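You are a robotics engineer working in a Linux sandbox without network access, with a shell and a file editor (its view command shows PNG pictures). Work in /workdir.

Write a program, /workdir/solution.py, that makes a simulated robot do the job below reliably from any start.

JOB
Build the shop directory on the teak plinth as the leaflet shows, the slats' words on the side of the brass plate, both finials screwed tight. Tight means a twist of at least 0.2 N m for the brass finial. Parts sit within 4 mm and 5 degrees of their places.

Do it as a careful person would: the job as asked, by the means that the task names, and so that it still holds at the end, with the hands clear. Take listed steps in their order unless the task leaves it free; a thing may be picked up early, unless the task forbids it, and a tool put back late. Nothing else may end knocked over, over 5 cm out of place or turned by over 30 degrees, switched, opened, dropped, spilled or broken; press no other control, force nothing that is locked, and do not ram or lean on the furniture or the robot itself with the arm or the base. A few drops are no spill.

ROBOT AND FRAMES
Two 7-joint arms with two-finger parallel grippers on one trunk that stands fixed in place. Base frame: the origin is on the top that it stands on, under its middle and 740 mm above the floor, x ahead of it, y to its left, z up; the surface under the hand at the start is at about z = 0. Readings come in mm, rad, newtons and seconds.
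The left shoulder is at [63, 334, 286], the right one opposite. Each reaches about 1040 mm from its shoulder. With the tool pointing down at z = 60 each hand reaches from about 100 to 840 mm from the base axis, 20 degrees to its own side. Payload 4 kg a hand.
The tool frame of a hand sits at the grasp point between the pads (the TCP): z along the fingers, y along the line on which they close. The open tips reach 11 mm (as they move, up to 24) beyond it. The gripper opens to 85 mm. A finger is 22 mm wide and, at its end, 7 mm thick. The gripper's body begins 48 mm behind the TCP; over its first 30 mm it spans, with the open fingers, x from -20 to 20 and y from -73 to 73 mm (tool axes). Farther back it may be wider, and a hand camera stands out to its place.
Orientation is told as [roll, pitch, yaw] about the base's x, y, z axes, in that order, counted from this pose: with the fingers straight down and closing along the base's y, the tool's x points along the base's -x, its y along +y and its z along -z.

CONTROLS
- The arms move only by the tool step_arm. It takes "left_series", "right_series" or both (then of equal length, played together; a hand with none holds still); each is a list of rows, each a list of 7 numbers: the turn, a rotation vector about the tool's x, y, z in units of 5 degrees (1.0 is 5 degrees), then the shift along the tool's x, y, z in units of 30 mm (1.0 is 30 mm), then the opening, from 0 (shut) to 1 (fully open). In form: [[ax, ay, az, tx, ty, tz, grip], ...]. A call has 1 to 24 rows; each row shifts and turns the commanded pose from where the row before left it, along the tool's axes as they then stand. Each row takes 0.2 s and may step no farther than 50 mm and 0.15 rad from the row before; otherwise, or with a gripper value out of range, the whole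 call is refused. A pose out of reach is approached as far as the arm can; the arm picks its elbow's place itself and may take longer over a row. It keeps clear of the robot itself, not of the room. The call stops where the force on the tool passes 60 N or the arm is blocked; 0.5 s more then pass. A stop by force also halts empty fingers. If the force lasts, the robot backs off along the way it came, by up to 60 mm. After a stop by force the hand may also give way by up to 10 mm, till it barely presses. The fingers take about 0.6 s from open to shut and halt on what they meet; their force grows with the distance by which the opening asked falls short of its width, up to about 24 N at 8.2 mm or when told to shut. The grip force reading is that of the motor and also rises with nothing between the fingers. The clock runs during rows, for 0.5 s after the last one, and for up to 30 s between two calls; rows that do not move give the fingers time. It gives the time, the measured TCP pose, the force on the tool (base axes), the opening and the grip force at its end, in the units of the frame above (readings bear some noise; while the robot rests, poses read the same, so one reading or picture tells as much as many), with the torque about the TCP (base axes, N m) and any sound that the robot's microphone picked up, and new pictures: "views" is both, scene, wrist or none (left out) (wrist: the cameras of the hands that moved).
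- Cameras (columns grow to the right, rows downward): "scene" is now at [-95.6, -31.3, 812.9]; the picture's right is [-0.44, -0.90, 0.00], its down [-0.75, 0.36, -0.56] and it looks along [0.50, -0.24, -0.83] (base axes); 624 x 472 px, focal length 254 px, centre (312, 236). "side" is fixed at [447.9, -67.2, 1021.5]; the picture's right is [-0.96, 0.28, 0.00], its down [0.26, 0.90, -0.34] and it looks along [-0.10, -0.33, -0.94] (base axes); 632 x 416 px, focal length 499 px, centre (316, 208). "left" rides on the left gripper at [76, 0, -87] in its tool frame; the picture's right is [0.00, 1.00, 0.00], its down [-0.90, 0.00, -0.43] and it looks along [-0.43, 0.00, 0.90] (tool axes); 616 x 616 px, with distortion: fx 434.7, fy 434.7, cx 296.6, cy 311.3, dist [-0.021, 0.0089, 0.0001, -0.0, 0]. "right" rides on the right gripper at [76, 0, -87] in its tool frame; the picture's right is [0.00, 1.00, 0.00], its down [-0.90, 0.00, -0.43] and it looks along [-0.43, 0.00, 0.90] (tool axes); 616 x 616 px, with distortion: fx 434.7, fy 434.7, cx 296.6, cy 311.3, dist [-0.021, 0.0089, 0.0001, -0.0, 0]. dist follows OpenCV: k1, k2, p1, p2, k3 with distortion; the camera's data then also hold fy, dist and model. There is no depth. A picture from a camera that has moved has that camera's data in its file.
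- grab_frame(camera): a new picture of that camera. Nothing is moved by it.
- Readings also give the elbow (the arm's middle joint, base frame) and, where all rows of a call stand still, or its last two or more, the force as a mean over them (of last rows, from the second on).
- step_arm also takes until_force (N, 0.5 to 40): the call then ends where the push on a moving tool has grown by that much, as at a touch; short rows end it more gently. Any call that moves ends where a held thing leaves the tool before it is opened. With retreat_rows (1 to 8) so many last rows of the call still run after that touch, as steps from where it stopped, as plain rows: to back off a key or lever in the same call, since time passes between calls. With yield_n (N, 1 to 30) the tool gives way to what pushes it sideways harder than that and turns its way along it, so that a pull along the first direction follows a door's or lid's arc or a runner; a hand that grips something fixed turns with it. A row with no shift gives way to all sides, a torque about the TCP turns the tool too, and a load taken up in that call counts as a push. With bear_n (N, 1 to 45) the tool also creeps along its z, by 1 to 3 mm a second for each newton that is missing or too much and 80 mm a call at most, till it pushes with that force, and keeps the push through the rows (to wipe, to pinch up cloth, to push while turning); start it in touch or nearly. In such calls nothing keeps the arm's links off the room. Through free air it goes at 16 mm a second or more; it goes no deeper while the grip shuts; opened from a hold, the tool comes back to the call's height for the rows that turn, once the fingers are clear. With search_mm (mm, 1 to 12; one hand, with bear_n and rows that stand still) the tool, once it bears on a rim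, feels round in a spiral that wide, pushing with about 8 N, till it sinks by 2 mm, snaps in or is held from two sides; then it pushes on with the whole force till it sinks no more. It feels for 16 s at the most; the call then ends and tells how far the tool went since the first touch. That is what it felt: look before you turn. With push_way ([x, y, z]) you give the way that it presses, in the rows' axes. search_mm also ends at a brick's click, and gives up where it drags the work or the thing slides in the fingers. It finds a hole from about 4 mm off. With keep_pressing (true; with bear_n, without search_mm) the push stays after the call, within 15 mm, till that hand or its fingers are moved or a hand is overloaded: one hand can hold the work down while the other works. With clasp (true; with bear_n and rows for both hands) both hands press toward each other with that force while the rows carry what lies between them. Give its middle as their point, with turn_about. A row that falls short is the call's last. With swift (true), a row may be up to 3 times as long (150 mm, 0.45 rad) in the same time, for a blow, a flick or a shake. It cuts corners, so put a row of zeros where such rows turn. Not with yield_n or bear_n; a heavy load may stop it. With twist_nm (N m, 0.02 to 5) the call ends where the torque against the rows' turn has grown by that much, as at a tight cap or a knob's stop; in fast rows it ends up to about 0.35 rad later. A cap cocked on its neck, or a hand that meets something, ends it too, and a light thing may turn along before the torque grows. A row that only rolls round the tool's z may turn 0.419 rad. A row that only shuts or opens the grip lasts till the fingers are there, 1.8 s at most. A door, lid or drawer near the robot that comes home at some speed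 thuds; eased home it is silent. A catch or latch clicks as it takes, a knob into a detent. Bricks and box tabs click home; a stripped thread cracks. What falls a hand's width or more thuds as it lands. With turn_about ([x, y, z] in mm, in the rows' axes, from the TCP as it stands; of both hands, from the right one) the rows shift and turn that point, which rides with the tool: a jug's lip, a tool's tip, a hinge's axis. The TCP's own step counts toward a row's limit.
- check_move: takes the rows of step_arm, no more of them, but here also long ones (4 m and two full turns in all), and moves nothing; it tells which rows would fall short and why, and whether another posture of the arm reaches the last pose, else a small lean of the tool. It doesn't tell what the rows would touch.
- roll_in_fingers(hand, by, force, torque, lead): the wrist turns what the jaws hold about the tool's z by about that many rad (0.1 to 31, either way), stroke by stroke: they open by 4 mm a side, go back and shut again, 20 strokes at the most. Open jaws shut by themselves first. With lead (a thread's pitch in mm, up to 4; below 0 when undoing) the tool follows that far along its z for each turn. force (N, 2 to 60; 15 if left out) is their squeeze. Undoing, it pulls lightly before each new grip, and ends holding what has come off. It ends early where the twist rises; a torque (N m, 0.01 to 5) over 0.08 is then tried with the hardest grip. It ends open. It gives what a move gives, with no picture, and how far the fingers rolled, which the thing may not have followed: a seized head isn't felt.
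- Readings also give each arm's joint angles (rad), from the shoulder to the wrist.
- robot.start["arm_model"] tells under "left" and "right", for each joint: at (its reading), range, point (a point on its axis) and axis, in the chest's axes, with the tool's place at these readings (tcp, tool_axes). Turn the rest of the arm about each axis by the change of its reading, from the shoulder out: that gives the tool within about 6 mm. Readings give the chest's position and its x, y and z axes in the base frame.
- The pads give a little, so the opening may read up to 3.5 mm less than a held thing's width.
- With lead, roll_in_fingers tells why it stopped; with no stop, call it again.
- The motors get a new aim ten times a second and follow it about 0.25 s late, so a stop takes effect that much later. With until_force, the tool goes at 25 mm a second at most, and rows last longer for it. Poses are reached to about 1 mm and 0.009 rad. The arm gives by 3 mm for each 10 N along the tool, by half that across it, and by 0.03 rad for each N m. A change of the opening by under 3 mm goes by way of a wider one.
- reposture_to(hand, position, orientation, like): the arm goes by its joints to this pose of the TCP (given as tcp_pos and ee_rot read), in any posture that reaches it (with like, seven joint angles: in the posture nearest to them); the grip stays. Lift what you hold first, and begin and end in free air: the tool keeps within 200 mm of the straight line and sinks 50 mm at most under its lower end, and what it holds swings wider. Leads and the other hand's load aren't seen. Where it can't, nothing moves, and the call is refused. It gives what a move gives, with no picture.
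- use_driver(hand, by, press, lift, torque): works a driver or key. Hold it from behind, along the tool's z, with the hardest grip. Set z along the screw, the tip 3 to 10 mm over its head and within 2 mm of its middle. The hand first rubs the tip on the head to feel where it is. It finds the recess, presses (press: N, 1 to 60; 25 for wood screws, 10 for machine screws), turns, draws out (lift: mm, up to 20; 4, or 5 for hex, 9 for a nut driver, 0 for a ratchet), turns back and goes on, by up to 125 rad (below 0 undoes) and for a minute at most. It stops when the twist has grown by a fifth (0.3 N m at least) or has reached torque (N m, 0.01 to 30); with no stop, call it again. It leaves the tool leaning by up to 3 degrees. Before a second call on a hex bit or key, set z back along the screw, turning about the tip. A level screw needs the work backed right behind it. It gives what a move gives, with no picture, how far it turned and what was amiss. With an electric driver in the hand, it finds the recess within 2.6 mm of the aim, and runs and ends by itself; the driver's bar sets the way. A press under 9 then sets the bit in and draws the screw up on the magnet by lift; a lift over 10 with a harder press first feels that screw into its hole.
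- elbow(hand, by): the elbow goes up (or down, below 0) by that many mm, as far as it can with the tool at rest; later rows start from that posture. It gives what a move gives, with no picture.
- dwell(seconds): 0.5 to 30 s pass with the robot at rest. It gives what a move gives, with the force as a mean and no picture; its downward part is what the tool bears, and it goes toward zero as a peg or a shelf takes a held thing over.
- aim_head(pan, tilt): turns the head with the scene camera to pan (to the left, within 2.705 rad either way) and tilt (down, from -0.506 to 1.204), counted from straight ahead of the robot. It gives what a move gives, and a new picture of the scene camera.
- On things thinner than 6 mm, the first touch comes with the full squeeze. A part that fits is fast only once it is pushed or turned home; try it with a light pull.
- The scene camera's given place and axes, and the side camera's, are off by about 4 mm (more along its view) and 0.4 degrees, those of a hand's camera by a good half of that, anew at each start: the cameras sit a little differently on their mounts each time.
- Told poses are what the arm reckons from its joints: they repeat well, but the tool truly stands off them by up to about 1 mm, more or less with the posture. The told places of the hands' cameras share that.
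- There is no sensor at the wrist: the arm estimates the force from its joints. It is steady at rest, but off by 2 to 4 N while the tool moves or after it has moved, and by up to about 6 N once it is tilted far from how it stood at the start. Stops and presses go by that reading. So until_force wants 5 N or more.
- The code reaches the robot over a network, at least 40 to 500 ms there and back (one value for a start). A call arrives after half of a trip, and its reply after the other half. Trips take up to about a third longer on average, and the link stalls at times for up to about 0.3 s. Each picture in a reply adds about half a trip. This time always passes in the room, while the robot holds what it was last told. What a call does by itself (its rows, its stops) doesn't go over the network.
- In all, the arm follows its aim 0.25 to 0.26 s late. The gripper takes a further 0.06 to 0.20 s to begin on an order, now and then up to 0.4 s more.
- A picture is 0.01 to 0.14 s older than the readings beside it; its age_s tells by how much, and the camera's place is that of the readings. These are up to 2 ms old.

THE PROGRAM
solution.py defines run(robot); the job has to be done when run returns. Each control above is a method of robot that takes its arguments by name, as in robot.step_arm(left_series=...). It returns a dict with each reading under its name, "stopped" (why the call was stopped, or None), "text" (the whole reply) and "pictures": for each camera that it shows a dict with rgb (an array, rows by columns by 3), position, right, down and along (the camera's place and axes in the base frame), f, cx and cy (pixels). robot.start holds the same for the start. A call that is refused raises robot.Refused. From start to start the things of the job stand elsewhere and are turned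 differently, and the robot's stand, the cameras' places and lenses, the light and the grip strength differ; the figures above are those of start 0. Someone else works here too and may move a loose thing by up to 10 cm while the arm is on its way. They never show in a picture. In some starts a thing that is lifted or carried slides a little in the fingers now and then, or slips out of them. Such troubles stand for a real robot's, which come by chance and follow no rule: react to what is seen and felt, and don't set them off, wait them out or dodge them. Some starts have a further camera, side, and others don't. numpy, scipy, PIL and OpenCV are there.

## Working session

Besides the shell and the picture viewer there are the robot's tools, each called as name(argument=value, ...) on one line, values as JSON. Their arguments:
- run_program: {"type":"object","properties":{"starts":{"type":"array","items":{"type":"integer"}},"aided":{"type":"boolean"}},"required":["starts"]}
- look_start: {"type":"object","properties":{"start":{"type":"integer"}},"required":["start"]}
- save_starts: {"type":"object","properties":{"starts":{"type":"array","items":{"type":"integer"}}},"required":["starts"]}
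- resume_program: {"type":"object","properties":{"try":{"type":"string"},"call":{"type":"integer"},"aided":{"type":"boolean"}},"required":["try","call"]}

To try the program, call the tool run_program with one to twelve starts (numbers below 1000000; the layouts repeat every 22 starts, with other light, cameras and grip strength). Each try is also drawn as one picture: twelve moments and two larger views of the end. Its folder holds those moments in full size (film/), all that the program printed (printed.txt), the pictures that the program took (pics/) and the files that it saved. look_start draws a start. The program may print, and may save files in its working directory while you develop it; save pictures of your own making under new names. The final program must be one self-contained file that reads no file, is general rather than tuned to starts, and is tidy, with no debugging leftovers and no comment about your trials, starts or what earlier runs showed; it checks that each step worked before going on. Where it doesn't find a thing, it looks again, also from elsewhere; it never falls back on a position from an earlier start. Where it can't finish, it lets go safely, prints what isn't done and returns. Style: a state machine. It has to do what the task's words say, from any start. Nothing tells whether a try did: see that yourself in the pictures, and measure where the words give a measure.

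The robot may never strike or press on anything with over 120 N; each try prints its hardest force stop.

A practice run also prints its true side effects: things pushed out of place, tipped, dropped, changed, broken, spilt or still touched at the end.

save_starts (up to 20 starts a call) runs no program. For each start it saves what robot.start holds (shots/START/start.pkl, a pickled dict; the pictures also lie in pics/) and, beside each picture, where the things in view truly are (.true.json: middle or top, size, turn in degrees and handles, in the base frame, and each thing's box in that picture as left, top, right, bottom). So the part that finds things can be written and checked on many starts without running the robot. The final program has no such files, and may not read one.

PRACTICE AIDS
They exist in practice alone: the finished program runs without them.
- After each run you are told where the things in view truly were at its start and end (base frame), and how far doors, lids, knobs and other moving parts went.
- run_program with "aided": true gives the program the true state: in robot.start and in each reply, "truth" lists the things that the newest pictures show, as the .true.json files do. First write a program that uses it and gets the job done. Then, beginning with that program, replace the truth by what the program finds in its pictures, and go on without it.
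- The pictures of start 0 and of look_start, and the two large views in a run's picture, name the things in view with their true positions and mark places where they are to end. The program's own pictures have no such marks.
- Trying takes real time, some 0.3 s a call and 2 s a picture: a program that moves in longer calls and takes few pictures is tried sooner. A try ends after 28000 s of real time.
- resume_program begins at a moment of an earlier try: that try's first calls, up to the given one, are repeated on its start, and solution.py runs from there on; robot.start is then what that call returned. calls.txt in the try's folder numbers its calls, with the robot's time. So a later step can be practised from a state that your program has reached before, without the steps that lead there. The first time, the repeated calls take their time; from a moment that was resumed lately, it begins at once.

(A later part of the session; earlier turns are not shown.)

```bash
cd /workdir && ls && wc -l src/*.py
```

```text
__pycache__
base.py
build.sh
calib_fit.py
cases.py
dbg.py
dev.py
e1.py
e2.py
e3.py
e4.py
e5.py
ed.py
ex.py
ex_hop.py
ex_lib.py
ex_railfin.py
ex_slats.py
ex_tangle.py
exlib.py
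explore1.py
leafchk.py
lg.sh
mkres.py
mont.py
old
pics
quiet.py
runs
shots
solution.py
src
start0
summ.py
t1.py
t10.py
t11.py
t12.py
t13.py
t14.py
t15.py
t16.py
t17.py
t18.py
t19.py
t2.py
t20.py
t21.py
t22.py
t23.py
t24.py
t25.py
t26.py
t27.py
t28.py
t29.py
t3.py
t30.py
t31.py
t32.py
t33.py
t34.py
t35.py
t36.py
t37.py
t38.py
t39.py
t4.py
t40.py
t41.py
t42.py
t43.py
t5.py
t6.py
t7.py
t8.py
t9.py
tmp
viz.py
   145 src/a_geom.py
   226 src/b_view.py
    81 src/c_hand.py
   122 src/d_find.py
   480 src/e_parts.py
   112 src/f_room.py
   329 src/g_arm.py
   452 src/h_work.py
   304 src/i_job.py
  2251 total
```

```bash
cd /workdir && cat src/h_work.py
```

```text
# ---------------------------------------------------------------- looking and handling

PARKS = {"left": (-50, 150, 470), "right": (-45, 430, 380)}
SURVEY_BEARINGS = {"left": (-65,), "right": (60, 22, -16, -55, -95)}
TABLE_MIDDLE, TABLE_RADIUS = vec(280, -330, 0), 680.0
APPROACH, LIFT, LEEWAY, RUN_UP = 60.0, 40.0, 40.0, 24.0
MOST_LEAN = math.radians(55)
LOWEST_TOOL = 112.0


def viewpoint(point, side, slant, distance):
    """The tool's pose that shows a point from a side; with a negative slant the hand is on the point's side of it."""
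    tool = tool_down((0, 0, 0), side + math.pi * (slant < 0), CAMERA_TILT - slant - 0.1)
    eye = point + distance * (math.sin(abs(slant)) * direction(side) + math.cos(slant) * UP)
    return tool.shifted(eye - tool @ CAMERA_MOUNT.p)


def approach_opening(part, grasp, pose):
    return part.width(grasp) + (18 if pose.tilt < 0.05 else 26)


def loose_grasps(part, relief):
    """All grasps across the part as it lies that leave the hand room, each with a cost and the part's pose."""
    long = np.eye(3)[part.size.argmax()]
    offsets = (0, -20, 20, -42, 42, -56, 56, -66, 66) if part.size.max() > 100 else (0,)
    for pose, axis, sign in itertools.product(part.guises(part.pose), np.flatnonzero(part.size < 50), (1, -1)):
        across, down = sign * np.eye(3)[axis], -pose.R[2]
        if abs(across @ down) > 0.75:
            continue
        for lean, offset, depth in itertools.product((0, -0.35, 0.35, -0.66, 0.66, -0.91, 0.91), offsets, (10, 4, 0)):
            along = turn(across * lean) @ unit(down - across * (across @ down))
            grasp = Pose(long * offset, np.column_stack([np.cross(across, along), across, along]))
            grasp = grasp.backed(tip_reach(part.width(grasp)) - depth)
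            rise = max(0.0, 0.8 - relief.hand_gap(pose @ grasp, part.width(grasp))) / (along @ down)
            grasp = grasp.backed(rise)
            x, _, z = (grasp.inverse() @ part.bulk).T
            bitten = tip_reach(part.width(grasp)) - z[np.abs(x) < 18].min(initial=100)
            fouls = (z < -44) & (np.abs(x) < 26) | (z < -76) & (x > -57) & (x < 104)
            if (rise < 9 and bitten > 3.5 and not fouls.any() and (pose @ grasp).lean < MOST_LEAN
                    and relief.hand_gap(pose @ grasp, approach_opening(part, grasp, pose)) > 0.3
                    and relief.hand_gap((pose @ grasp).backed(APPROACH), FULL_OPENING) > 0):
                yield abs(offset) + 60 * abs(lean) + 3 * (10 - depth + rise), pose, grasp


class Workplace:
    """The two arms at the table, and what they know of it."""

    def __init__(self, robot):
        self.robot = robot
        self.left, self.right = self.arms = Arm(robot, "left"), Arm(robot, "right")
        self.plinth = Plinth()
        self.rack, self.holder = Thing("slat rack", RACK_SIZE, "pine"), Thing("post holder", HOLDER_SIZE, "pine")
        self.posts = [Post("first post", -1), Post("second post", 1)]
        self.slats = [Slat(colour) for colour in SLAT_ORDER]
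        self.rail = Rail()
        self.finials = [Finial("first finial", -1), Finial("second finial", 1)]
        self.parts = [*self.posts, *self.slats, self.rail, *self.finials]
        self.room = Room([self.plinth, self.rack, self.holder, *self.parts])
        for arm in self.arms:
            parked = self.parking(self.other(arm))
            hand = parked @ box([0, 50], [0], range(0, -310, -40))
            arm.neighbours = np.vstack([TRUNK, self.other(arm).forearm(parked), hand])

    def other(self, arm):
        return self.left if arm is self.right else self.right

    # Travelling

    def station(self, arm, degrees, radius, z, lean=0.0):
        bearing = math.radians(degrees)
        return tool_down(at_height(arm.shoulder + radius * direction(bearing), z), bearing, lean)

    def parking(self, arm):
        return self.station(arm, *PARKS[arm.side])

    def straighten(self, arm):
        arm.straighten(not arm.load and self.room.relief().gap(arm.pose @ hand_points(round(arm.opening)), 12.5) > 15)

    def go(self, arm, goal):
        """Takes a hand to a pose, over all that stands in the way. Returns whether there was such a way.

        The left arm, whose elbow is near the wall, travels by its joints.
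        """
        self.straighten(arm)
        relief = self.room.relief(without=[arm.load])
        plain = arm.plain(arm.aim) and arm.plain(goal) and abs(arm.joints[[2, 4]]).max() < 1.3
        if (arm is self.left or not plain) and arm.hop(goal, relief):
            return True
        for rank in range(3):
            routes = arm.routes(goal, relief)
            if rank < len(routes) and arm.cruise(routes[rank]):
                self.straighten(arm)
                return True
        return False

    def draw_back(self, arm):
        inward = unit(at_height(arm.shoulder - arm.aim.p, 0))
        any(self.go(arm, arm.aim.shifted(80 * turn(UP * yaw) @ inward + UP * rise))
            for rise in (80, 0) for yaw in (0, 1, -1, math.pi))

    def start_afresh(self, arm):
        """Takes a hand to its parking place, if it can by the joints."""
        if not arm.hop(self.parking(arm), self.room.relief(without=[arm.load])):
            self.go(arm, self.parking(arm))

    def travel(self, arm, goal):
        """Takes a hand to a pose, if need be by a detour."""
        for remedy in (self.draw_back, self.start_afresh):
            if self.go(arm, goal):
                return
            remedy(arm)
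        if not self.go(arm, goal):
            raise Trouble(f"the {arm.side} arm finds no way to {np.round(goal.p)}")

    def park(self, arm):
        if norm(arm.pose.p - self.parking(arm).p) > 20:
            self.travel(arm, self.parking(arm))

    def make_way_for(self, arm):
        self.park(self.other(arm))

    def nearer_arms(self, point):
        tool = tool_down(at_height(point, max(point[2], 40)), heading(point - self.right.shoulder))
        return [self.right, self.left] if self.right.reaches(tool, 1) or point[1] < -350 else [self.left, self.right]

    # Looking

    def survey(self):
        """Views of the whole table from high up."""
        views = []
        for arm in self.arms:
            pictures = []
            if arm.mount is not None:
                self.make_way_for(arm)
            arm.set_opening(FULL_OPENING)
            for degrees in SURVEY_BEARINGS[arm.side]:
                if self.go(arm, self.station(arm, degrees, 340, 450, 0.6)):
                    pictures.append(arm.picture())
            if arm.mount is None:
                arm.calibrate(pictures)
            views += [arm.look(picture) for picture in pictures]
            self.park(arm)
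        for view in views:
            self.room.absorb(view)
        self.room.outline_table()
        return views

    def look_at(self, thing, point, side, slant, distance, suits):
        """A view of a point from as nearly the given side, slant and distance as can be had, or None.

        suits tells whether a line from the point to the camera will do.
        """
        relief, sights, hand = self.room.relief(), self.room.relief(without=[thing]), hand_points(85)
        arms, refusals = self.nearer_arms(point), 0
        options = itertools.product((0, 1), np.arange(-9, 9) * 0.35, (slant, slant - 0.2, -min(slant, 0.5)),
                                    (1, 1.25, 1.6))
        for index, aside, tip, scale in sorted(options, key=lambda o: (
                3 * o[0] + abs(o[1]) + 0.5 * (o[2] != slant) + 0.3 * (o[2] < 0) + 1.5 * o[3])):
            arm, tool = arms[index], viewpoint(point, side + aside, tip, scale * distance)
            eye = tool @ CAMERA_MOUNT.p
            if (suits(eye - point) and arm.reaches(tool, 0.5) and arm.leeway(tool) > LEEWAY and refusals < 12
                    and relief.gap(tool @ hand, 17.5) > 20 and sights.in_sight(point, eye)):
                self.make_way_for(arm)
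                arm.set_opening(FULL_OPENING)
                if self.go(arm, tool):
                    view = arm.look()
                    self.room.absorb(view)
                    for part in self.parts:
                        if part.fitted and thing is self.plinth:
                            view.hide(part.pose @ corners(part.size + 4))
                    return view
                refusals += 1
        return None

    def close_views(self, thing, pose, aside):
        """Up to two views of a thing, from well apart as seen along its length, turned aside from the usual ones."""
        point, views = thing.focus(pose), []
        along = at_height(pose.R[:, thing.size.argmax()], 0) * (thing.size.max() > 100)
        across = np.eye(3) - np.outer(along, along)

        def suits(sight):
            return all(angle_between(across @ sight, across @ (view.camera.p - point)) > 0.45 for view in views)

        for side, slant, distance in thing.viewing(pose, heading(point - self.nearer_arms(point)[0].shoulder)):
            views += filter(None, [self.look_at(thing, point, side + aside, slant, distance, suits)])
        return views

    def best_fit(self, views, thing, guess):
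        """The merit and the pose of the best fit at a guess or, failing that, around it."""
        fits = [thing.refine(views, guess)]
        if fits[0][0] < thing.sure or norm(fits[0][1].p - guess.p) > 12:
            fits += [thing.refine(views, seed) for seed in candidates(views, thing, guess.p, 170, self.room)[:4]]
        return max((fit for fit in fits if not self.room.taken(thing, fit[1])), key=lambda fit: fit[0],
                   default=(0.0, guess))

    def sight(self, thing, guess):
        """Looks closely for a thing near a guess. Returns the views that showed it, or None."""
        for aside in (0, 0.5, -0.5):
            views = self.close_views(thing, guess, aside)
            merit, pose = self.best_fit(views, thing, guess) if views else (0.0, guess)
            as_viewed = norm(thing.focus(pose) - thing.focus(guess)) < 50 and abs(pose.top[2]) == abs(guess.top[2])
            if merit > thing.sure and as_viewed:
                thing.adopt(pose)
                self.room.explain(thing)
                return views
            if merit < 0.6 * thing.sure:
                break
            guess = pose
        return None

    def locate(self, thing, *guesses):
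        """Finds a thing where it is expected, or else anywhere on the table. Returns the views that showed it."""
        def surveyed():
            yield from candidates(self.survey(), thing, TABLE_MIDDLE, TABLE_RADIUS, self.room)[:4]

        for guess in itertools.chain(filter(None, [*guesses, thing.pose]), surveyed()):
            views = self.sight(thing, guess)
            if views:
                return views
        raise Trouble(f"the {thing.name} is nowhere to be seen")

    def store_of(self, part):
        return {Post: self.holder, Slat: self.rack}.get(type(part))

    def take_stock(self, but=None):
        """Surveys the table and notes roughly where each loose thing is."""
        views = self.survey()
        things = [self.rack, self.holder, *(part for part in self.parts if not part.fitted and part is not but)]
        for thing in things:
            thing.pose = None
        for thing in things if self.plinth.pose else [self.plinth, *things]:
            store = self.store_of(thing)
            area = (store.pose.p, store.size.max() / 2) if store and store.pose else (TABLE_MIDDLE, TABLE_RADIUS)
            for pose in (candidates(views, thing, *area, self.room, thing.rests[:1])
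                         or candidates(views, thing, TABLE_MIDDLE, TABLE_RADIUS, self.room))[:1]:
                thing.adopt(pose, self.plinth.pose)
                self.room.explain(thing)

    # Planning

    def fitting_end(self, grasp, home):
        """The tool's pose at which the part is let go: a slat drops the last of the way down its grooves."""
        end = self.plinth.pose @ home @ grasp
        return Pose(at_height(end.p, max(end.p[2], LOWEST_TOOL)), end.R)

    def fitting_grasps(self, part, pose, relief, spare):
        """The grasps with which the right hand could take the part from a pose to its home, the best first."""
        arm, plans = self.right, []
        for rank, grasp in enumerate(part.grasps if pose.R[2, 2] > 0.985 else []):
            tool = pose @ grasp
            if (all(arm.reaches(way, spare) and arm.leeway(way) > spare * LEEWAY
                    for way in (tool, tool.backed(APPROACH), tool.shifted(UP * LIFT)))
                    and relief.hand_gap(tool, approach_opening(part, grasp, pose)) > 0.3
                    and relief.hand_gap(tool.backed(APPROACH), FULL_OPENING) > 0):
                ends = [(home, self.fitting_end(grasp, home)) for home in part.homes()]
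                rolls = [(abs(arm.roll(end) - part.best_roll), home) for home, end in ends if arm.reaches(end)]
                for roll, home in sorted(rolls, key=lambda entry: entry[0])[:1]:
                    plans.append((part.grasp_cost(rank) + 0.2 * (roll + abs(arm.roll(tool))), grasp, home))
        return [(grasp, home) for _, grasp, home in sorted(plans, key=lambda plan: plan[0])]

    def plan_fitting(self, part):
        """A grasp and a home pose for fitting the part straight from where it is, or None."""
        self.make_way_for(self.right)
        for grasp, home in self.fitting_grasps(part, part.pose, self.room.relief(without=[part]), 0)[:6]:
            tool, end = part.pose @ grasp, self.fitting_end(grasp, home)
            if self.right.allows_tour([tool.backed(APPROACH), tool, tool.shifted(UP * LIFT)],
                                      [Pose(at_height(end.p, max(end.p[2] + 40, 260)), end.R), end]):
                return grasp, home
        return None

    def resting_places(self, arm, part, grasp, ups, relief, start):
        """Where an arm could set down a part that it has by a grasp, with one of the ups pointing up.

        The places with ample room to spare come first.
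        """
        attitudes = [turn_onto(up, UP) for up in ups if Pose(R=turn_onto(up, UP) @ grasp.R).lean < MOST_LEAN]
        spots = sorted(self.room.open_spots(relief), key=lambda spot: (
            0.3 * norm(spot[0] - start) + 0.2 * norm(spot[0] - self.plinth.pose.p) - 2 * min(spot[1], 110)))
        for spare, (spot, _), attitude in itertools.product((1, 0.5), spots, attitudes):
            margin = 25 * spare
            lowest = (part.resting(spot, 0, attitude) @ grasp @ hand_points(round(part.width(grasp))))[:, 2].min()
            poses = [part.resting(spot, k * math.pi / 8, attitude, max(0.0, 1 - lowest)) for k in range(16)]
            poses = [pose for pose in poses if relief.gap(pose @ part.bulk, margin) > -1]
            for pose in sorted(poses, key=lambda pose: abs(arm.roll(pose @ grasp))):
                tool = pose @ grasp
                if (all(arm.reaches(way, spare) and arm.leeway(way) > spare * LEEWAY
                        and relief.gap(way @ hand_points(opening), margin) > -1
                        for way, opening in ((tool, 50), (tool.backed(APPROACH), 85)))
                        and (pose.R[2, 2] < 0.99 or self.fitting_grasps(part, pose, relief, spare))):
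                    yield pose
                    break

    def picks(self, part, relief):
        """The ways in which either arm could pick the part up, the easiest first."""
        options = [(cost + 12 * abs(arm.roll(pose @ grasp)) + 80 * rank
                    + 2 * max(0, 60 - arm.leeway(pose @ grasp)), arm, pose, grasp)
                   for cost, pose, grasp in loose_grasps(part, relief)
                   for rank, arm in enumerate(self.nearer_arms(pose.p))
                   if arm.reaches(pose @ grasp) and arm.reaches((pose @ grasp).backed(APPROACH))]
        return [option[1:] for option in sorted(options, key=lambda option: option[0])]

    @staticmethod
    def setting_down(tool):
        return [tool.shifted(UP * LIFT), tool, tool.backed(APPROACH)]

    def can_pick(self, arm, tool, *then):
        self.make_way_for(arm)
        return arm.allows_tour([tool.backed(APPROACH), tool, tool.shifted(UP * LIFT)], *then)

    # Handling

    def pick(self, arm, part, grasp):
        """Takes a last look from above the part, takes hold of it and lifts it."""
        self.make_way_for(arm)
        arm.set_opening(FULL_OPENING)
        self.travel(arm, (part.pose @ grasp).backed(APPROACH))
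        views = [arm.look()]
        pose = part.polish(views, part.pose) if part.pose.tilt < 0.05 else part.pose
        if norm(pose.p - part.pose.p) > 6 or likeness(views, part, pose) < 0.12:
            raise Trouble(f"the {part.name} is no longer where it was")
        part.pose = pose
        arm.set_opening(approach_opening(part, grasp, pose))
        arm.move((pose @ grasp).backed(30))
        if arm.push(pose @ grasp, force=14, stride=5) > 3:
            raise Trouble(f"the fingers met something on their way to the {part.name}")
        arm.close_on(part, grasp)
        part.handled = True
        self.room.vacate(part)
        arm.move(arm.aim.shifted(UP * LIFT), stride=10)

    def put_down(self, arm, pose):
        part, tool = arm.load, arm.carrying(pose)
        self.travel(arm, tool.shifted(UP * 20))
        arm.push(tool.shifted(-UP), force=12)
        arm.let_go()
        arm.move(arm.aim.backed(APPROACH), stride=12)
        part.pose = part.resting(pose.p, 0, Pose(R=pose.R).levelled().R)

    def set_aside(self, arm):
        """Puts down what an arm holds: upright if it can, else as it is held, and at worst right where it is."""
        part, grasp = arm.load, arm.held.inverse()
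        relief = self.room.relief(without=[part])
        for up in (UP, part.pose.top):
            for pose in itertools.islice(self.resting_places(arm, part, grasp, [up], relief, arm.pose.p), 8):
                if arm.allows_tour(self.setting_down(pose @ grasp)):
                    return self.put_down(arm, pose)
        arm.push(Pose(at_height(arm.aim.p, 20), arm.aim.R), force=8)
        arm.let_go()
        arm.move(arm.aim.backed(APPROACH), stride=12)

    def relay(self, part, ups):
        """Moves a part with one hand so that one of the ups points up. Returns whether there was a way."""
        relief, start, refusals = self.room.relief(without=[part]), part.pose, 0
        for arm, pose, grasp in self.picks(part, relief):
            places = (place for place in self.resting_places(arm, part, grasp, ups, relief, start.p)
                      if norm(place.p - start.p) > 60 or place.R[2] @ start.R[2] < 0.99)
            for place in itertools.islice(places, 4):
                if refusals > 40 or not self.can_pick(arm, pose @ grasp):
                    refusals += 1
                    break
                if self.can_pick(arm, pose @ grasp, self.setting_down(place @ grasp)):
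                    part.pose = pose
                    self.pick(arm, part, grasp)
                    self.put_down(arm, place)
                    return True
                refusals += 1
        return False

    def shoves(self, part):
        """The ways to push a long part along its length until an end can be grasped: finger pose and shift."""
        start, relief = part.pose, self.room.relief(without=[part])
        channel = self.room.relief(without=[part, self.rack])
        along = unit(at_height(start.R[:, part.size.argmax()], 0))
        floor = RACK_FLOOR if self.rack.pose and self.rack.contains(start.p) else 0.0
        for distance, way in itertools.product((40, 80), (along, -along)):
            extent, shift = part.bulk @ start.R.T @ way, (distance + RUN_UP - 11) * way
            ahead = start.p + np.outer(extent.max() + np.linspace(10, distance + 10, 9), way)
            moved = copy.copy(part)
            moved.pose = start.shifted(distance * way)
            if not (self.room.could_rest(channel, ahead, 0).all() and channel.gap(ahead, 5) > 0
                    and self.picks(moved, relief)):
                continue
            for aside, side, lean in itertools.product((0, 2.5, -2.5), (0, math.pi), (0, 0.4)):
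                tip = start.p + (extent.min() - RUN_UP) * way + aside * np.cross(UP, way)
                tool = tool_down(tip, heading(way) + side, -lean * math.cos(side)).backed(tip_reach(0))
                tool = tool.shifted(UP * (max(start.p[2] - 4, floor + 2.5) - (tool @ hand_points(0))[:, 2].min()))
                if (min(relief.hand_gap(tool.backed(back), 0) for back in (0, APPROACH)) > 0.3
                        and all(channel.hand_gap(tool.shifted(t * shift), 0) > 0.3 for t in np.linspace(0, 1, 12))):
                    yield tool, shift

    def nudge(self, part):
        """Pushes a part that lies hemmed in to where it can be grasped. Returns whether there was a way."""
        options = [(arm, tool, shift) for tool, shift in self.shoves(part) for arm in self.arms
                   if arm.reaches(tool) and arm.reaches(tool.shifted(shift))]
        options.sort(key=lambda option: norm(option[2]) - min(LEEWAY, option[0].leeway(option[1])))
        for arm, tool, shift in options[:12]:
            self.make_way_for(arm)
            end = tool.shifted(shift)
            if arm.allows_tour([tool.backed(APPROACH), tool, end, end.backed(APPROACH)]):
                arm.set_opening(0)
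                self.travel(arm, tool.backed(APPROACH))
                arm.move(tool, stride=5, until_force=12)
                short = arm.push(end, force=8)
                part.pose = part.pose.shifted((norm(shift) - short - RUN_UP + 11) * unit(shift))
                loose = arm.aim.shifted(-5 * unit(shift))
                arm.move(loose, loose.backed(APPROACH), stride=10)
                return True
        return False

    def meetings(self, giver, taker, gives, takes, slat, relief):
        """Poses in the air at which both arms could hold a slat, their hands forming a V."""
        attitude = turn_onto(-unit(gives.R[:, 2] + takes.R[:, 2]), UP)
        options = []
        for place, yaw in itertools.product(box(range(160, 460, 40), range(-260, 60, 40), (110, 170, 230)), range(24)):
            pose = Pose(place, turn(UP * yaw * math.pi / 12) @ attitude)
            hands = (giver, pose @ gives), (taker, pose @ takes)
            apart = unit(giver.wrist(pose @ gives) - taker.wrist(pose @ takes)) @ unit(giver.shoulder - taker.shoulder)
            if apart > 0.5 and relief.gap(pose @ slat.bulk, 25) > 30 and all(
                    arm.reaches(way, 1) and relief.gap(way @ hand_points(50), 25) > 20
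                    for arm, tool in hands for way in (tool, tool.backed(APPROACH))):
                rolls = max(abs(arm.roll(tool)) for arm, tool in hands)
                options.append((rolls - 2 * apart + place[2] / 200 + norm(place - slat.pose.p) / 400, pose))
        return [pose for _, pose in sorted(options, key=lambda option: option[0])]

    def hand_over(self, slat):
        """Stands up a slat that lies on a face, by passing it from hand to hand. Returns whether there was a way."""
        relief = self.room.relief(without=[slat])
        picks = [(arm, grasp) for arm, _, grasp in self.picks(slat, relief)
                 if abs(grasp.R[2, 1]) > 0.9 and abs(grasp.R[1, 2]) > 0.9 and grasp.p[0] * grasp.R[0, 0] > 30]
        for giver, gives in picks[:12]:
            taker = self.other(giver)
            takes = tool_down((-46 * np.sign(gives.p[0]), 0, 23), math.pi * (gives.p[0] > 0))
            if not self.can_pick(giver, slat.pose @ gives):
                continue
            for meeting in self.meetings(giver, taker, gives, takes, slat, relief)[:30:3]:
                if (self.can_pick(giver, slat.pose @ gives, [meeting @ gives, (meeting @ gives).backed(APPROACH)])
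                        and taker.allows_tour([(meeting @ takes).backed(APPROACH), meeting @ takes])):
                    self.pick(giver, slat, gives)
                    self.travel(giver, meeting @ gives)
                    taker.set_opening(46)
                    self.travel(taker, (meeting @ takes).backed(APPROACH))
                    taker.move(meeting @ takes, stride=8, until_force=14)
                    taker.close_on(slat, takes)
                    giver.let_go()
                    giver.move(giver.aim.backed(APPROACH), stride=12)
                    taker.follow([], 1)
                    self.park(giver)
                    self.set_aside(taker)
                    return True
        return False
```

```bash
cd /workdir && cat src/i_job.py src/f_room.py
```

```text
# ---------------------------------------------------------------- the job

MOST_TROUBLES, MOST_ROUNDS, MOST_STROKES = 8, 16, 15
FINIAL_TORQUE, THREAD_LEAD = 0.3, 1.0


class State(enum.Enum):
    TAKE_STOCK, FIND_PLINTH, CHOOSE, LOCATE, PLAN, REGRASP, FIT, SCREW, RECOVER, LEAVE, DONE = range(11)


class Job(Workplace):
    """The state machine: each state's method does one step and returns the next state."""

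    def __init__(self, robot):
        super().__init__(robot)
        self.part = self.plan = None
        self.stock_taken = False
        self.troubles = self.rounds = 0

    def run(self):
        state = State.TAKE_STOCK
        while state is not State.DONE:
            try:
                state = getattr(self, "on_" + state.name.lower())()
            except (Trouble, self.robot.Refused) as trouble:
                print(f"Trouble: {trouble}.")
                self.troubles += 1
                state = State.RECOVER if self.troubles <= MOST_TROUBLES else State.LEAVE

    def on_take_stock(self):
        self.take_stock(but=self.part)
        self.stock_taken = True
        return State.FIND_PLINTH

    def on_find_plinth(self):
        views = self.locate(self.plinth)
        if not any(part.fitted for part in self.parts):
            front, back = (self.plinth.plate_share(views, side) for side in (-1, 1))
            if abs(front - back) < 0.15:
                raise Trouble("the brass plate does not show")
            if back > front:
                self.plinth.pose = self.plinth.pose @ Pose(R=HALF_TURN)
        self.move_fitted_parts()
        return State.CHOOSE

    def on_choose(self):
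        part = next((part for part in self.parts if not part.fitted), None)
        if part is not self.part:
            self.part, self.troubles, self.rounds = part, 0, 0
            if isinstance(part, Slat) and part.pose:
                part.adopt(part.pose, self.plinth.pose)
            if part is self.posts[0] and all(post.pose for post in self.posts):
                part.pose, self.posts[1].pose = sorted((post.pose for post in self.posts),
                                                       key=lambda pose: norm(pose.p - self.right.shoulder))
        return State.LOCATE if part else State.LEAVE

    def on_locate(self):
        self.rounds += 1
        if self.rounds > MOST_ROUNDS:
            return State.LEAVE
        part, home = self.part, self.plinth.pose @ self.part.home
        by_home = part.pose and 15 < norm(part.pose.p - home.p) and norm((part.pose.p - home.p)[:2]) < 40
        expected = part.pose
        views = self.locate(part, home if by_home else None)
        if expected and self.store_of(part) and not part.handled and norm(part.pose.p - expected.p) > 25:
            return State.TAKE_STOCK
        if part.sits(self.plinth.pose.inverse() @ part.pose):
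            part.fitted, part.pose = True, Pose(home.p, part.pose.R)
            print(f"The {part.name} is in place.")
            return State.CHOOSE
        if isinstance(part, Slat):
            part.read &= bool(expected and norm(part.pose.p - expected.p) < 15 and part.pose.angle_to(expected) < 0.3)
            part.read_words(views)
        return State.SCREW if isinstance(part, Finial) and norm(part.pose.p - home.p) < 13 else State.PLAN

    def on_plan(self):
        part = self.part
        self.plan = self.plan_fitting(part)
        if self.plan and isinstance(part, Slat) and not part.read:
            return State.PLAN if self.read_words(part) else State.REGRASP
        return State.FIT if self.plan else State.REGRASP

    def on_regrasp(self):
        part = self.part
        if not (self.relay(part, [UP]) or isinstance(part, Slat) and self.hand_over(part)
                or self.relay(part, part.halfway_ups) or self.relay(part, [part.pose.top])
                or not isinstance(part, Finial) and self.nudge(part)):
            raise Trouble(f"no hand can get at the {part.name}")
        return State.LOCATE

    def on_fit(self):
        part, (grasp, home) = self.part, self.plan
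        self.pick(self.right, part, grasp)
        fit = {Post: self.fit_post, Slat: self.fit_slat, Rail: self.fit_rail, Finial: self.fit_finial}[type(part)]
        return fit(part, home)

    def on_screw(self):
        """Each stroke starts with the wrist wound back, so that the elbow need not swing."""
        arm, finial = self.right, self.part
        place = at_height(finial.pose.p, (self.plinth.pose @ finial.home).p[2] + 16.5)
        tool, stopped = tool_down(place, heading(place - arm.shoulder) + finial.best_roll), None
        if not arm.load:
            self.make_way_for(arm)
            arm.set_opening(48)
            self.travel(arm, tool.backed(APPROACH))
            arm.move(tool, stride=8, until_force=14)
        arm.load = None
        for _ in range(MOST_STROKES):
            stopped = arm.roll_screw(max(0.5, arm.roll(arm.pose) + finial.best_roll), FINIAL_TORQUE, THREAD_LEAD)
            if stopped:
                break
            arm.roll_to(tool)
            arm.straighten(clear=False)
        arm.set_opening(48)
        arm.move(arm.aim.backed(APPROACH))
        finial.pose, finial.tight = self.plinth.pose @ finial.home, "torque asked for" in (stopped or "")
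        if not finial.tight:
            raise Trouble(f"the {finial.name} did not screw on ({stopped})")
        return State.LOCATE

    def on_recover(self):
        for arm in self.arms:
            self.free_hand(arm)
        return State.FIND_PLINTH if self.stock_taken else State.TAKE_STOCK

    def on_leave(self):
        for step, arm in itertools.product((self.free_hand, self.park), self.arms):
            try:
                step(arm)
            except (Trouble, self.robot.Refused) as trouble:
                print(f"Trouble while leaving: {trouble}.")
        missing = [part.name for part in self.parts if not part.fitted]
        print(f"Not done: {', '.join(missing)}." if missing else "The directory is built.")
        return State.DONE

    # Steps shared by the states

    def move_fitted_parts(self):
        for part in self.parts:
            if part.fitted:
                part.pose = self.plinth.pose @ part.home

    def free_hand(self, arm):
        """Draws a hand back from whatever it was doing, and puts down what it holds."""
        if arm.load:
            arm.move(arm.aim.shifted(UP * 10), stride=10)
            self.set_aside(arm)
        else:
            arm.set_opening(max(arm.opening + 6, 20))
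            if self.room.relief().gap(arm.pose @ hand_points(85), 17.5) < 20:
                arm.move(arm.aim.backed(40), stride=12)

    def read_words(self, slat):
        """Looks at a slat's faces until one shows its words. Returns whether one did."""
        for _ in range(2):
            front = -slat.pose.R[:, 1]
            view = self.look_at(slat, slat.pose.p, heading(front), 0.9, 220, lambda sight: slat.legible(sight, front))
            if view:
                slat.pose = slat.polish([view], slat.pose)
                slat.read_words([view])
            if slat.read or not view:
                break
        return slat.read

    def measure_load(self, views):
        """Corrects how the right hand is believed to hold its load, and leaves the load out of the views."""
        arm = self.right
        held, share = arm.load.in_hand([view.from_tool() for view in views], arm.held)
        if share < 0.4:
            raise Trouble(f"the {arm.load.name} does not sit in the fingers as it should")
        arm.held = held
        for view in views:
            view.hide(view.tool @ held @ corners(arm.load.size + 2))
        return share

    def measure_socket(self, views, post):
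        """The plinth's pose, shifted so that a post's socket is where the right hand's camera shows it."""
        pose, share = fit_edges(views, PLINTH_EDGES, self.plinth.pose, (2, 2, 0, 0, 0, 0.01))
        if share < 0.3:
            raise Trouble("the plinth is no longer where it was")
        self.plinth.pose = pose
        return fit_edges(views, SOCKET_EDGES[self.posts.index(post)], pose, (0.5, 0.5, 0, 0, 0, 0), (3, 2, 2))[0]

    def measure_frame(self, view, part, edges):
        """The plinth's pose, shifted so that a fitted part is where the right hand's camera shows it."""
        expected = self.plinth.pose @ part.home
        seen, share = fit_edges([view], edges, expected, (2, 2, 0.3, 0, 0, 0.003), (8, 5, 3, 2, 2))
        if share < 0.45:
            raise Trouble(f"the {part.name} is no longer where it was")
        return self.plinth.pose.shifted(seen.p - expected.p)

    def peck(self, touch, underside, misses, depth):
        """Tries the load around the pose where it would just touch, until it sinks in. Returns whether it did."""
        arm = self.right
        for miss in misses:
            arm.steer(touch.shifted(miss + UP * 4), arm.held @ (-UP * underside))
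            arm.push(arm.aim.shifted(-UP * (depth + 9)), force=8, stride=1.5)
            if arm.pose.p[2] < touch.p[2] - depth:
                return True
            arm.rise_to(touch.p[2] + 4)
        return False

    def let_go_at_home(self, part, home, clear):
        self.right.let_go()
        part.pose = self.plinth.pose @ home
        self.right.rise_to(clear, stride=15)
        return State.LOCATE

    def fit_post(self, post, home):
        arm = self.right
        self.travel(arm, arm.carrying(self.plinth.pose @ home).shifted(UP * (SOCKET_DEPTH + 50)))
        arm.held = post.slid(arm.look().from_tool(), arm.held)
        for rings in (1, 2, 2):
            hover = arm.carrying(self.plinth.pose @ home).shifted(UP * (SOCKET_DEPTH + 30))
            to_camera, views = unit(at_height(hover.R[:, 0], 0)), []
            for shift in (-10, -3, 4):
                arm.move(hover.shifted(shift * to_camera), stride=8)
                views.append(arm.look())
            self.measure_load(views)
            seat = arm.carrying(self.measure_socket(views, post) @ home).shifted(0.3 * to_camera)
            if (self.peck(seat.shifted(UP * SOCKET_DEPTH), POST_SIZE[2] / 2, hexagons(1.3, rings), 4)
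                    and arm.push(Pose(at_height(arm.aim.p, seat.p[2] - 5), arm.aim.R), force=12) < 11):
                return self.let_go_at_home(post, home, seat.p[2] + 78)
            arm.rise_to(hover.p[2])
        raise Trouble(f"the {post.name} does not go into its socket")

    def fit_slat(self, slat, home):
        """Puts the end away from the camera in first and eases that post aside, which makes room for the other."""
        arm = self.right
        side = np.sign(arm.held.inverse().p[0])
        mouth = Pose((0, 0, FRAME_TOP + SLAT_SIZE[2] / 2))
        self.travel(arm, arm.carrying(self.plinth.pose @ mouth.shifted(UP * 32)))
        view = arm.look()
        self.measure_load([view])
        if arm.carrying(self.plinth.pose @ home).lean > 0.2:
            raise Trouble(f"the {slat.name} has swung in the fingers")
        frame = self.measure_frame(view, self.posts[int(side > 0)], POST_TOP_EDGES)

        def tool(x, z, pitch=0.0):
            first_end = vec(-side * SLAT_SIZE[0] / 2, 0, FRAME_TOP)
            pose = mouth.turned([0, -side * pitch, 0], first_end).shifted(vec(side * x, 0, z))
            return arm.carrying(frame @ pose)

        arm.move(tool(2.5, 26, 0.07), tool(2.5, 4, 0.07), stride=8)
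        arm.move(tool(2.5, -5, 0.07), tool(-1.8, -5, 0.07), tool(-1.8, -5), tool(0, -8), stride=2)
        seat = arm.carrying(frame @ home)
        if arm.push(tool(0, -20), force=10) > 3 or arm.push(
                Pose(at_height(seat.p, max(seat.p[2] - 1, LOWEST_TOOL)), seat.R), force=12, stride=5) > 6:
            arm.rise_to(270)
            raise Trouble(f"the {slat.name} does not go into the grooves")
        return self.let_go_at_home(slat, home, 270)

    def fit_rail(self, rail, home):
        arm = self.right
        for miss in ((0, 0, 0), (0, 0, 0), (0, 0, 0.01), (0, 0, -0.01), (1.2, 0, 0), (-1.2, 0, 0)):
            above = arm.carrying(self.plinth.pose @ home).shifted(UP * (STUD_LENGTH + 20))
            near = self.posts[int((self.plinth.pose.inverse() @ above).R[0, 0] > 0)]
            self.travel(arm, above.shifted(40 * above.R[:, 1]))
            view = arm.look()
            self.measure_load([view])
            frame = self.measure_frame(view, near, POST_TOP_EDGES)
            seat = arm.carrying(frame.turned(UP * miss[2], frame @ near.home.p).shifted(miss[0] * frame.R[:, 0]) @ home)
            tips = seat.shifted(UP * (STUD_LENGTH + 3))
            arm.move(tips.shifted(UP * 10), tips, stride=10)
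            if arm.push(tips.shifted(-UP * 10), force=8, stride=2) < 2:
                if arm.push(seat.shifted(-UP * 3), force=10) < 6:
                    return self.let_go_at_home(rail, home, 290)
            arm.rise_to(above.p[2])
        raise Trouble("the top rail does not go over the studs")

    def fit_finial(self, finial, home):
        """Sets it on its stud, over which it sinks a little before the thread takes.

        A touch on the rail beside the stud tells how far it hangs out of the fingers.
        """
        arm, stud = self.right, Stud()
        expected = self.plinth.pose @ Pose(home.p + UP * (stud.size[2] - FINIAL_SIZE[2]) / 2)
        inward = unit(at_height(self.plinth.pose.p - expected.p, 0))
        for _ in range(2):
            seat = arm.carrying(self.plinth.pose @ home)
            self.travel(arm, seat.shifted(UP * 35 - 25 * seat.R[:, 0]))
            seen = stud.find([arm.look()], expected)
            if seen is None:
                raise Trouble(f"the stud for the {finial.name} is no longer where it was")
            arm.move(seat.shifted(UP * 35 + 35 * inward), seat.shifted(UP * 15 + 35 * inward), stride=12)
            arm.push(seat.shifted(-UP * 8 + 35 * inward), force=8, stride=1.5)
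            hang = arm.pose.p[2] - seat.p[2]
            arm.rise_to(arm.pose.p[2] + 18)
            if not -4 < hang < 12:
                raise Trouble(f"the {finial.name} does not sit in the fingers as it should")
            arm.held = arm.held.shifted(UP * hang)
            tip = arm.carrying(self.plinth.pose @ home).shifted(seen.p - expected.p + UP * stud.size[2])
            tip = tip.shifted(-0.9 * tip.R[:, 0])
            arm.move(tip.shifted(UP * 9))
            if self.peck(tip, FINIAL_SIZE[2] / 2, hexagons(1.8, 2), 2):
                return State.SCREW
            arm.rise_to(tip.p[2] + 25)
        raise Trouble(f"the {finial.name} does not go onto its stud")


def run(robot):
    Job(robot).run()


# ---------------------------------------------------------------- the map of the table

MAP_CORNER, MAP_SIZE = vec(-450, -1150), vec(1500, 1700)
COARSE, FINE = 10.0, 2.5
UNSEEN, WALL = 290.0, 2000.0
FEET = [vec(0, 0, 0), vec(60, 330, 0), vec(60, -330, 0)]


def cells(points, cell):
    """The row and the column of the map's cell under each point."""
    index = np.clip(((points[..., :2] - MAP_CORNER) / cell).astype(int), 0, (MAP_SIZE / cell - 1).astype(int))
    return index[..., 1], index[..., 0]


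def footprint(points, cell):
    """Which cells of the map lie under the convex hull of the points."""
    mask = np.zeros((MAP_SIZE / cell).astype(int)[::-1], np.uint8)
    return cv2.fillConvexPoly(mask, cv2.convexHull(np.stack(cells(points, cell)[::-1], 1).astype(np.int32)), 1) > 0


def grown(image, margin, cell):
    side = 2 * round(margin / cell) + 1
    return cv2.dilate(image.astype(np.float32), cv2.getStructuringElement(cv2.MORPH_ELLIPSE, (side, side)))


class Relief:
    """The height of what stands at each place."""

    def __init__(self, heights):
        self.layers = {0: heights}

    def at(self, points, margin=0):
        if margin not in self.layers:
            self.layers[margin] = grown(self.layers[0], margin, FINE)
        return self.layers[margin][cells(points, FINE)]

    def gap(self, points, margin):
        """How far the points stay above all that is within a margin of them."""
        return float((points[:, 2] - self.at(points, margin)).min())

    def hand_gap(self, tool, opening):
        """The same for a hand at work, whose fingers may come closer to things than the rest of it."""
        points = hand_points(round(opening))
        fingers, points = points[:, 2] > -30, tool @ points
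        return min(self.gap(points[fingers], 2.5), self.gap(points[~fingers], 12.5) - 5)

    def in_sight(self, point, eye):
        return self.gap(point + np.linspace(0.15, 1, 40)[:, None] * (eye - point), 5) > 0


class Room:
    """The known things, and a bound on the height of all else, from wherever the bare table showed."""

    def __init__(self, things):
        self.things = things
        xs, ys = (np.arange(COARSE / 2, size, COARSE) + corner for size, corner in zip(MAP_SIZE, MAP_CORNER))
        self.grid = np.stack(np.meshgrid(xs, ys, [0]), -1)[:, :, 0]
        self.bound = np.full(self.grid.shape[:2], UNSEEN, np.float32)
        self.feet = np.min([np.linalg.norm(self.grid - foot, axis=2) for foot in FEET], 0) < 75
        self.claims = {}
        self.table = self.air = np.ones_like(self.feet)

    def absorb(self, view):
        bare = (cv2.blur(view.maps["bare"] * view.free, (7, 7)) > 0.75).astype(np.float32)
        for z in np.arange(0, UNSEEN, 12):
            seen = view.sample(bare, view.project(self.grid + UP * z)) > 0.5
            self.bound[seen] = np.minimum(self.bound[seen], z)

    def outline_table(self):
        """Takes the table to end where its bare top does, and a wall to rise there, except by the right arm."""
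        bare = cv2.morphologyEx((self.bound == 0).astype(np.uint8), cv2.MORPH_OPEN, np.ones((3, 3), np.uint8))
        _, labels = cv2.connectedComponents(grown(bare, 30, COARSE).astype(np.uint8))
        top = np.vstack([self.grid[(labels == np.bincount(labels[bare > 0]).argmax()) & (bare > 0)], FEET])
        self.table = footprint(top, COARSE)
        self.air = footprint(np.vstack([top, FEET[1] + circle(80, 0), FEET[2] + circle(490, 0, count=24)]), COARSE)

    def explain(self, thing):
        """Lets the thing's own shape stand for whatever hid the table around it."""
        self.claims[thing.name] = grown(footprint(thing.pose @ thing.bulk, COARSE), 30, COARSE) > 0

    def vacate(self, thing):
        """Notes that the thing has been taken from its place."""
        self.bound[self.claims.pop(thing.name, [])] = 0

    def relief(self, without=()):
        hidden = self.table & ~np.any([grown(self.feet, 60, COARSE) > 0, *self.claims.values()], 0)
        coarse = np.where(self.air, self.bound * hidden, WALL).astype(np.float32)
        heights = cv2.resize(coarse, None, fx=COARSE / FINE, fy=COARSE / FINE, interpolation=cv2.INTER_NEAREST)
        for thing in self.things:
            if thing.pose is not None and thing not in without:
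                points = thing.pose @ thing.bulk
                under = footprint(points, FINE)
                heights[under] = np.maximum(heights[under], points[:, 2].max())
        return Relief(heights)

    def could_rest(self, relief, places, floor):
        """Where a thing could have its middle when its underside is at that height."""
        open_top = self.table & ~self.feet & (grown(self.bound == 0, 70, COARSE) > 0)
        return open_top[cells(places, COARSE)] & (relief.at(places, 5) >= floor - 3)

    def taken(self, thing, pose):
        """Whether another thing of the same colour is known to be there."""
        return any(other is not thing and other.pose is not None and other.colour == thing.colour
                   and other.contains(pose.p) for other in self.things)

    def open_spots(self, relief):
        """Places on the free table, each with its distance from the nearest thing or edge."""
        free = self.table & ~self.feet & (relief.at(self.grid, 5) == 0)
        space = cv2.distanceTransform(free.astype(np.uint8), cv2.DIST_L2, 5)[::3, ::3] * COARSE
        return list(zip(self.grid[::3, ::3][space >= 30], space[space >= 30]))
```

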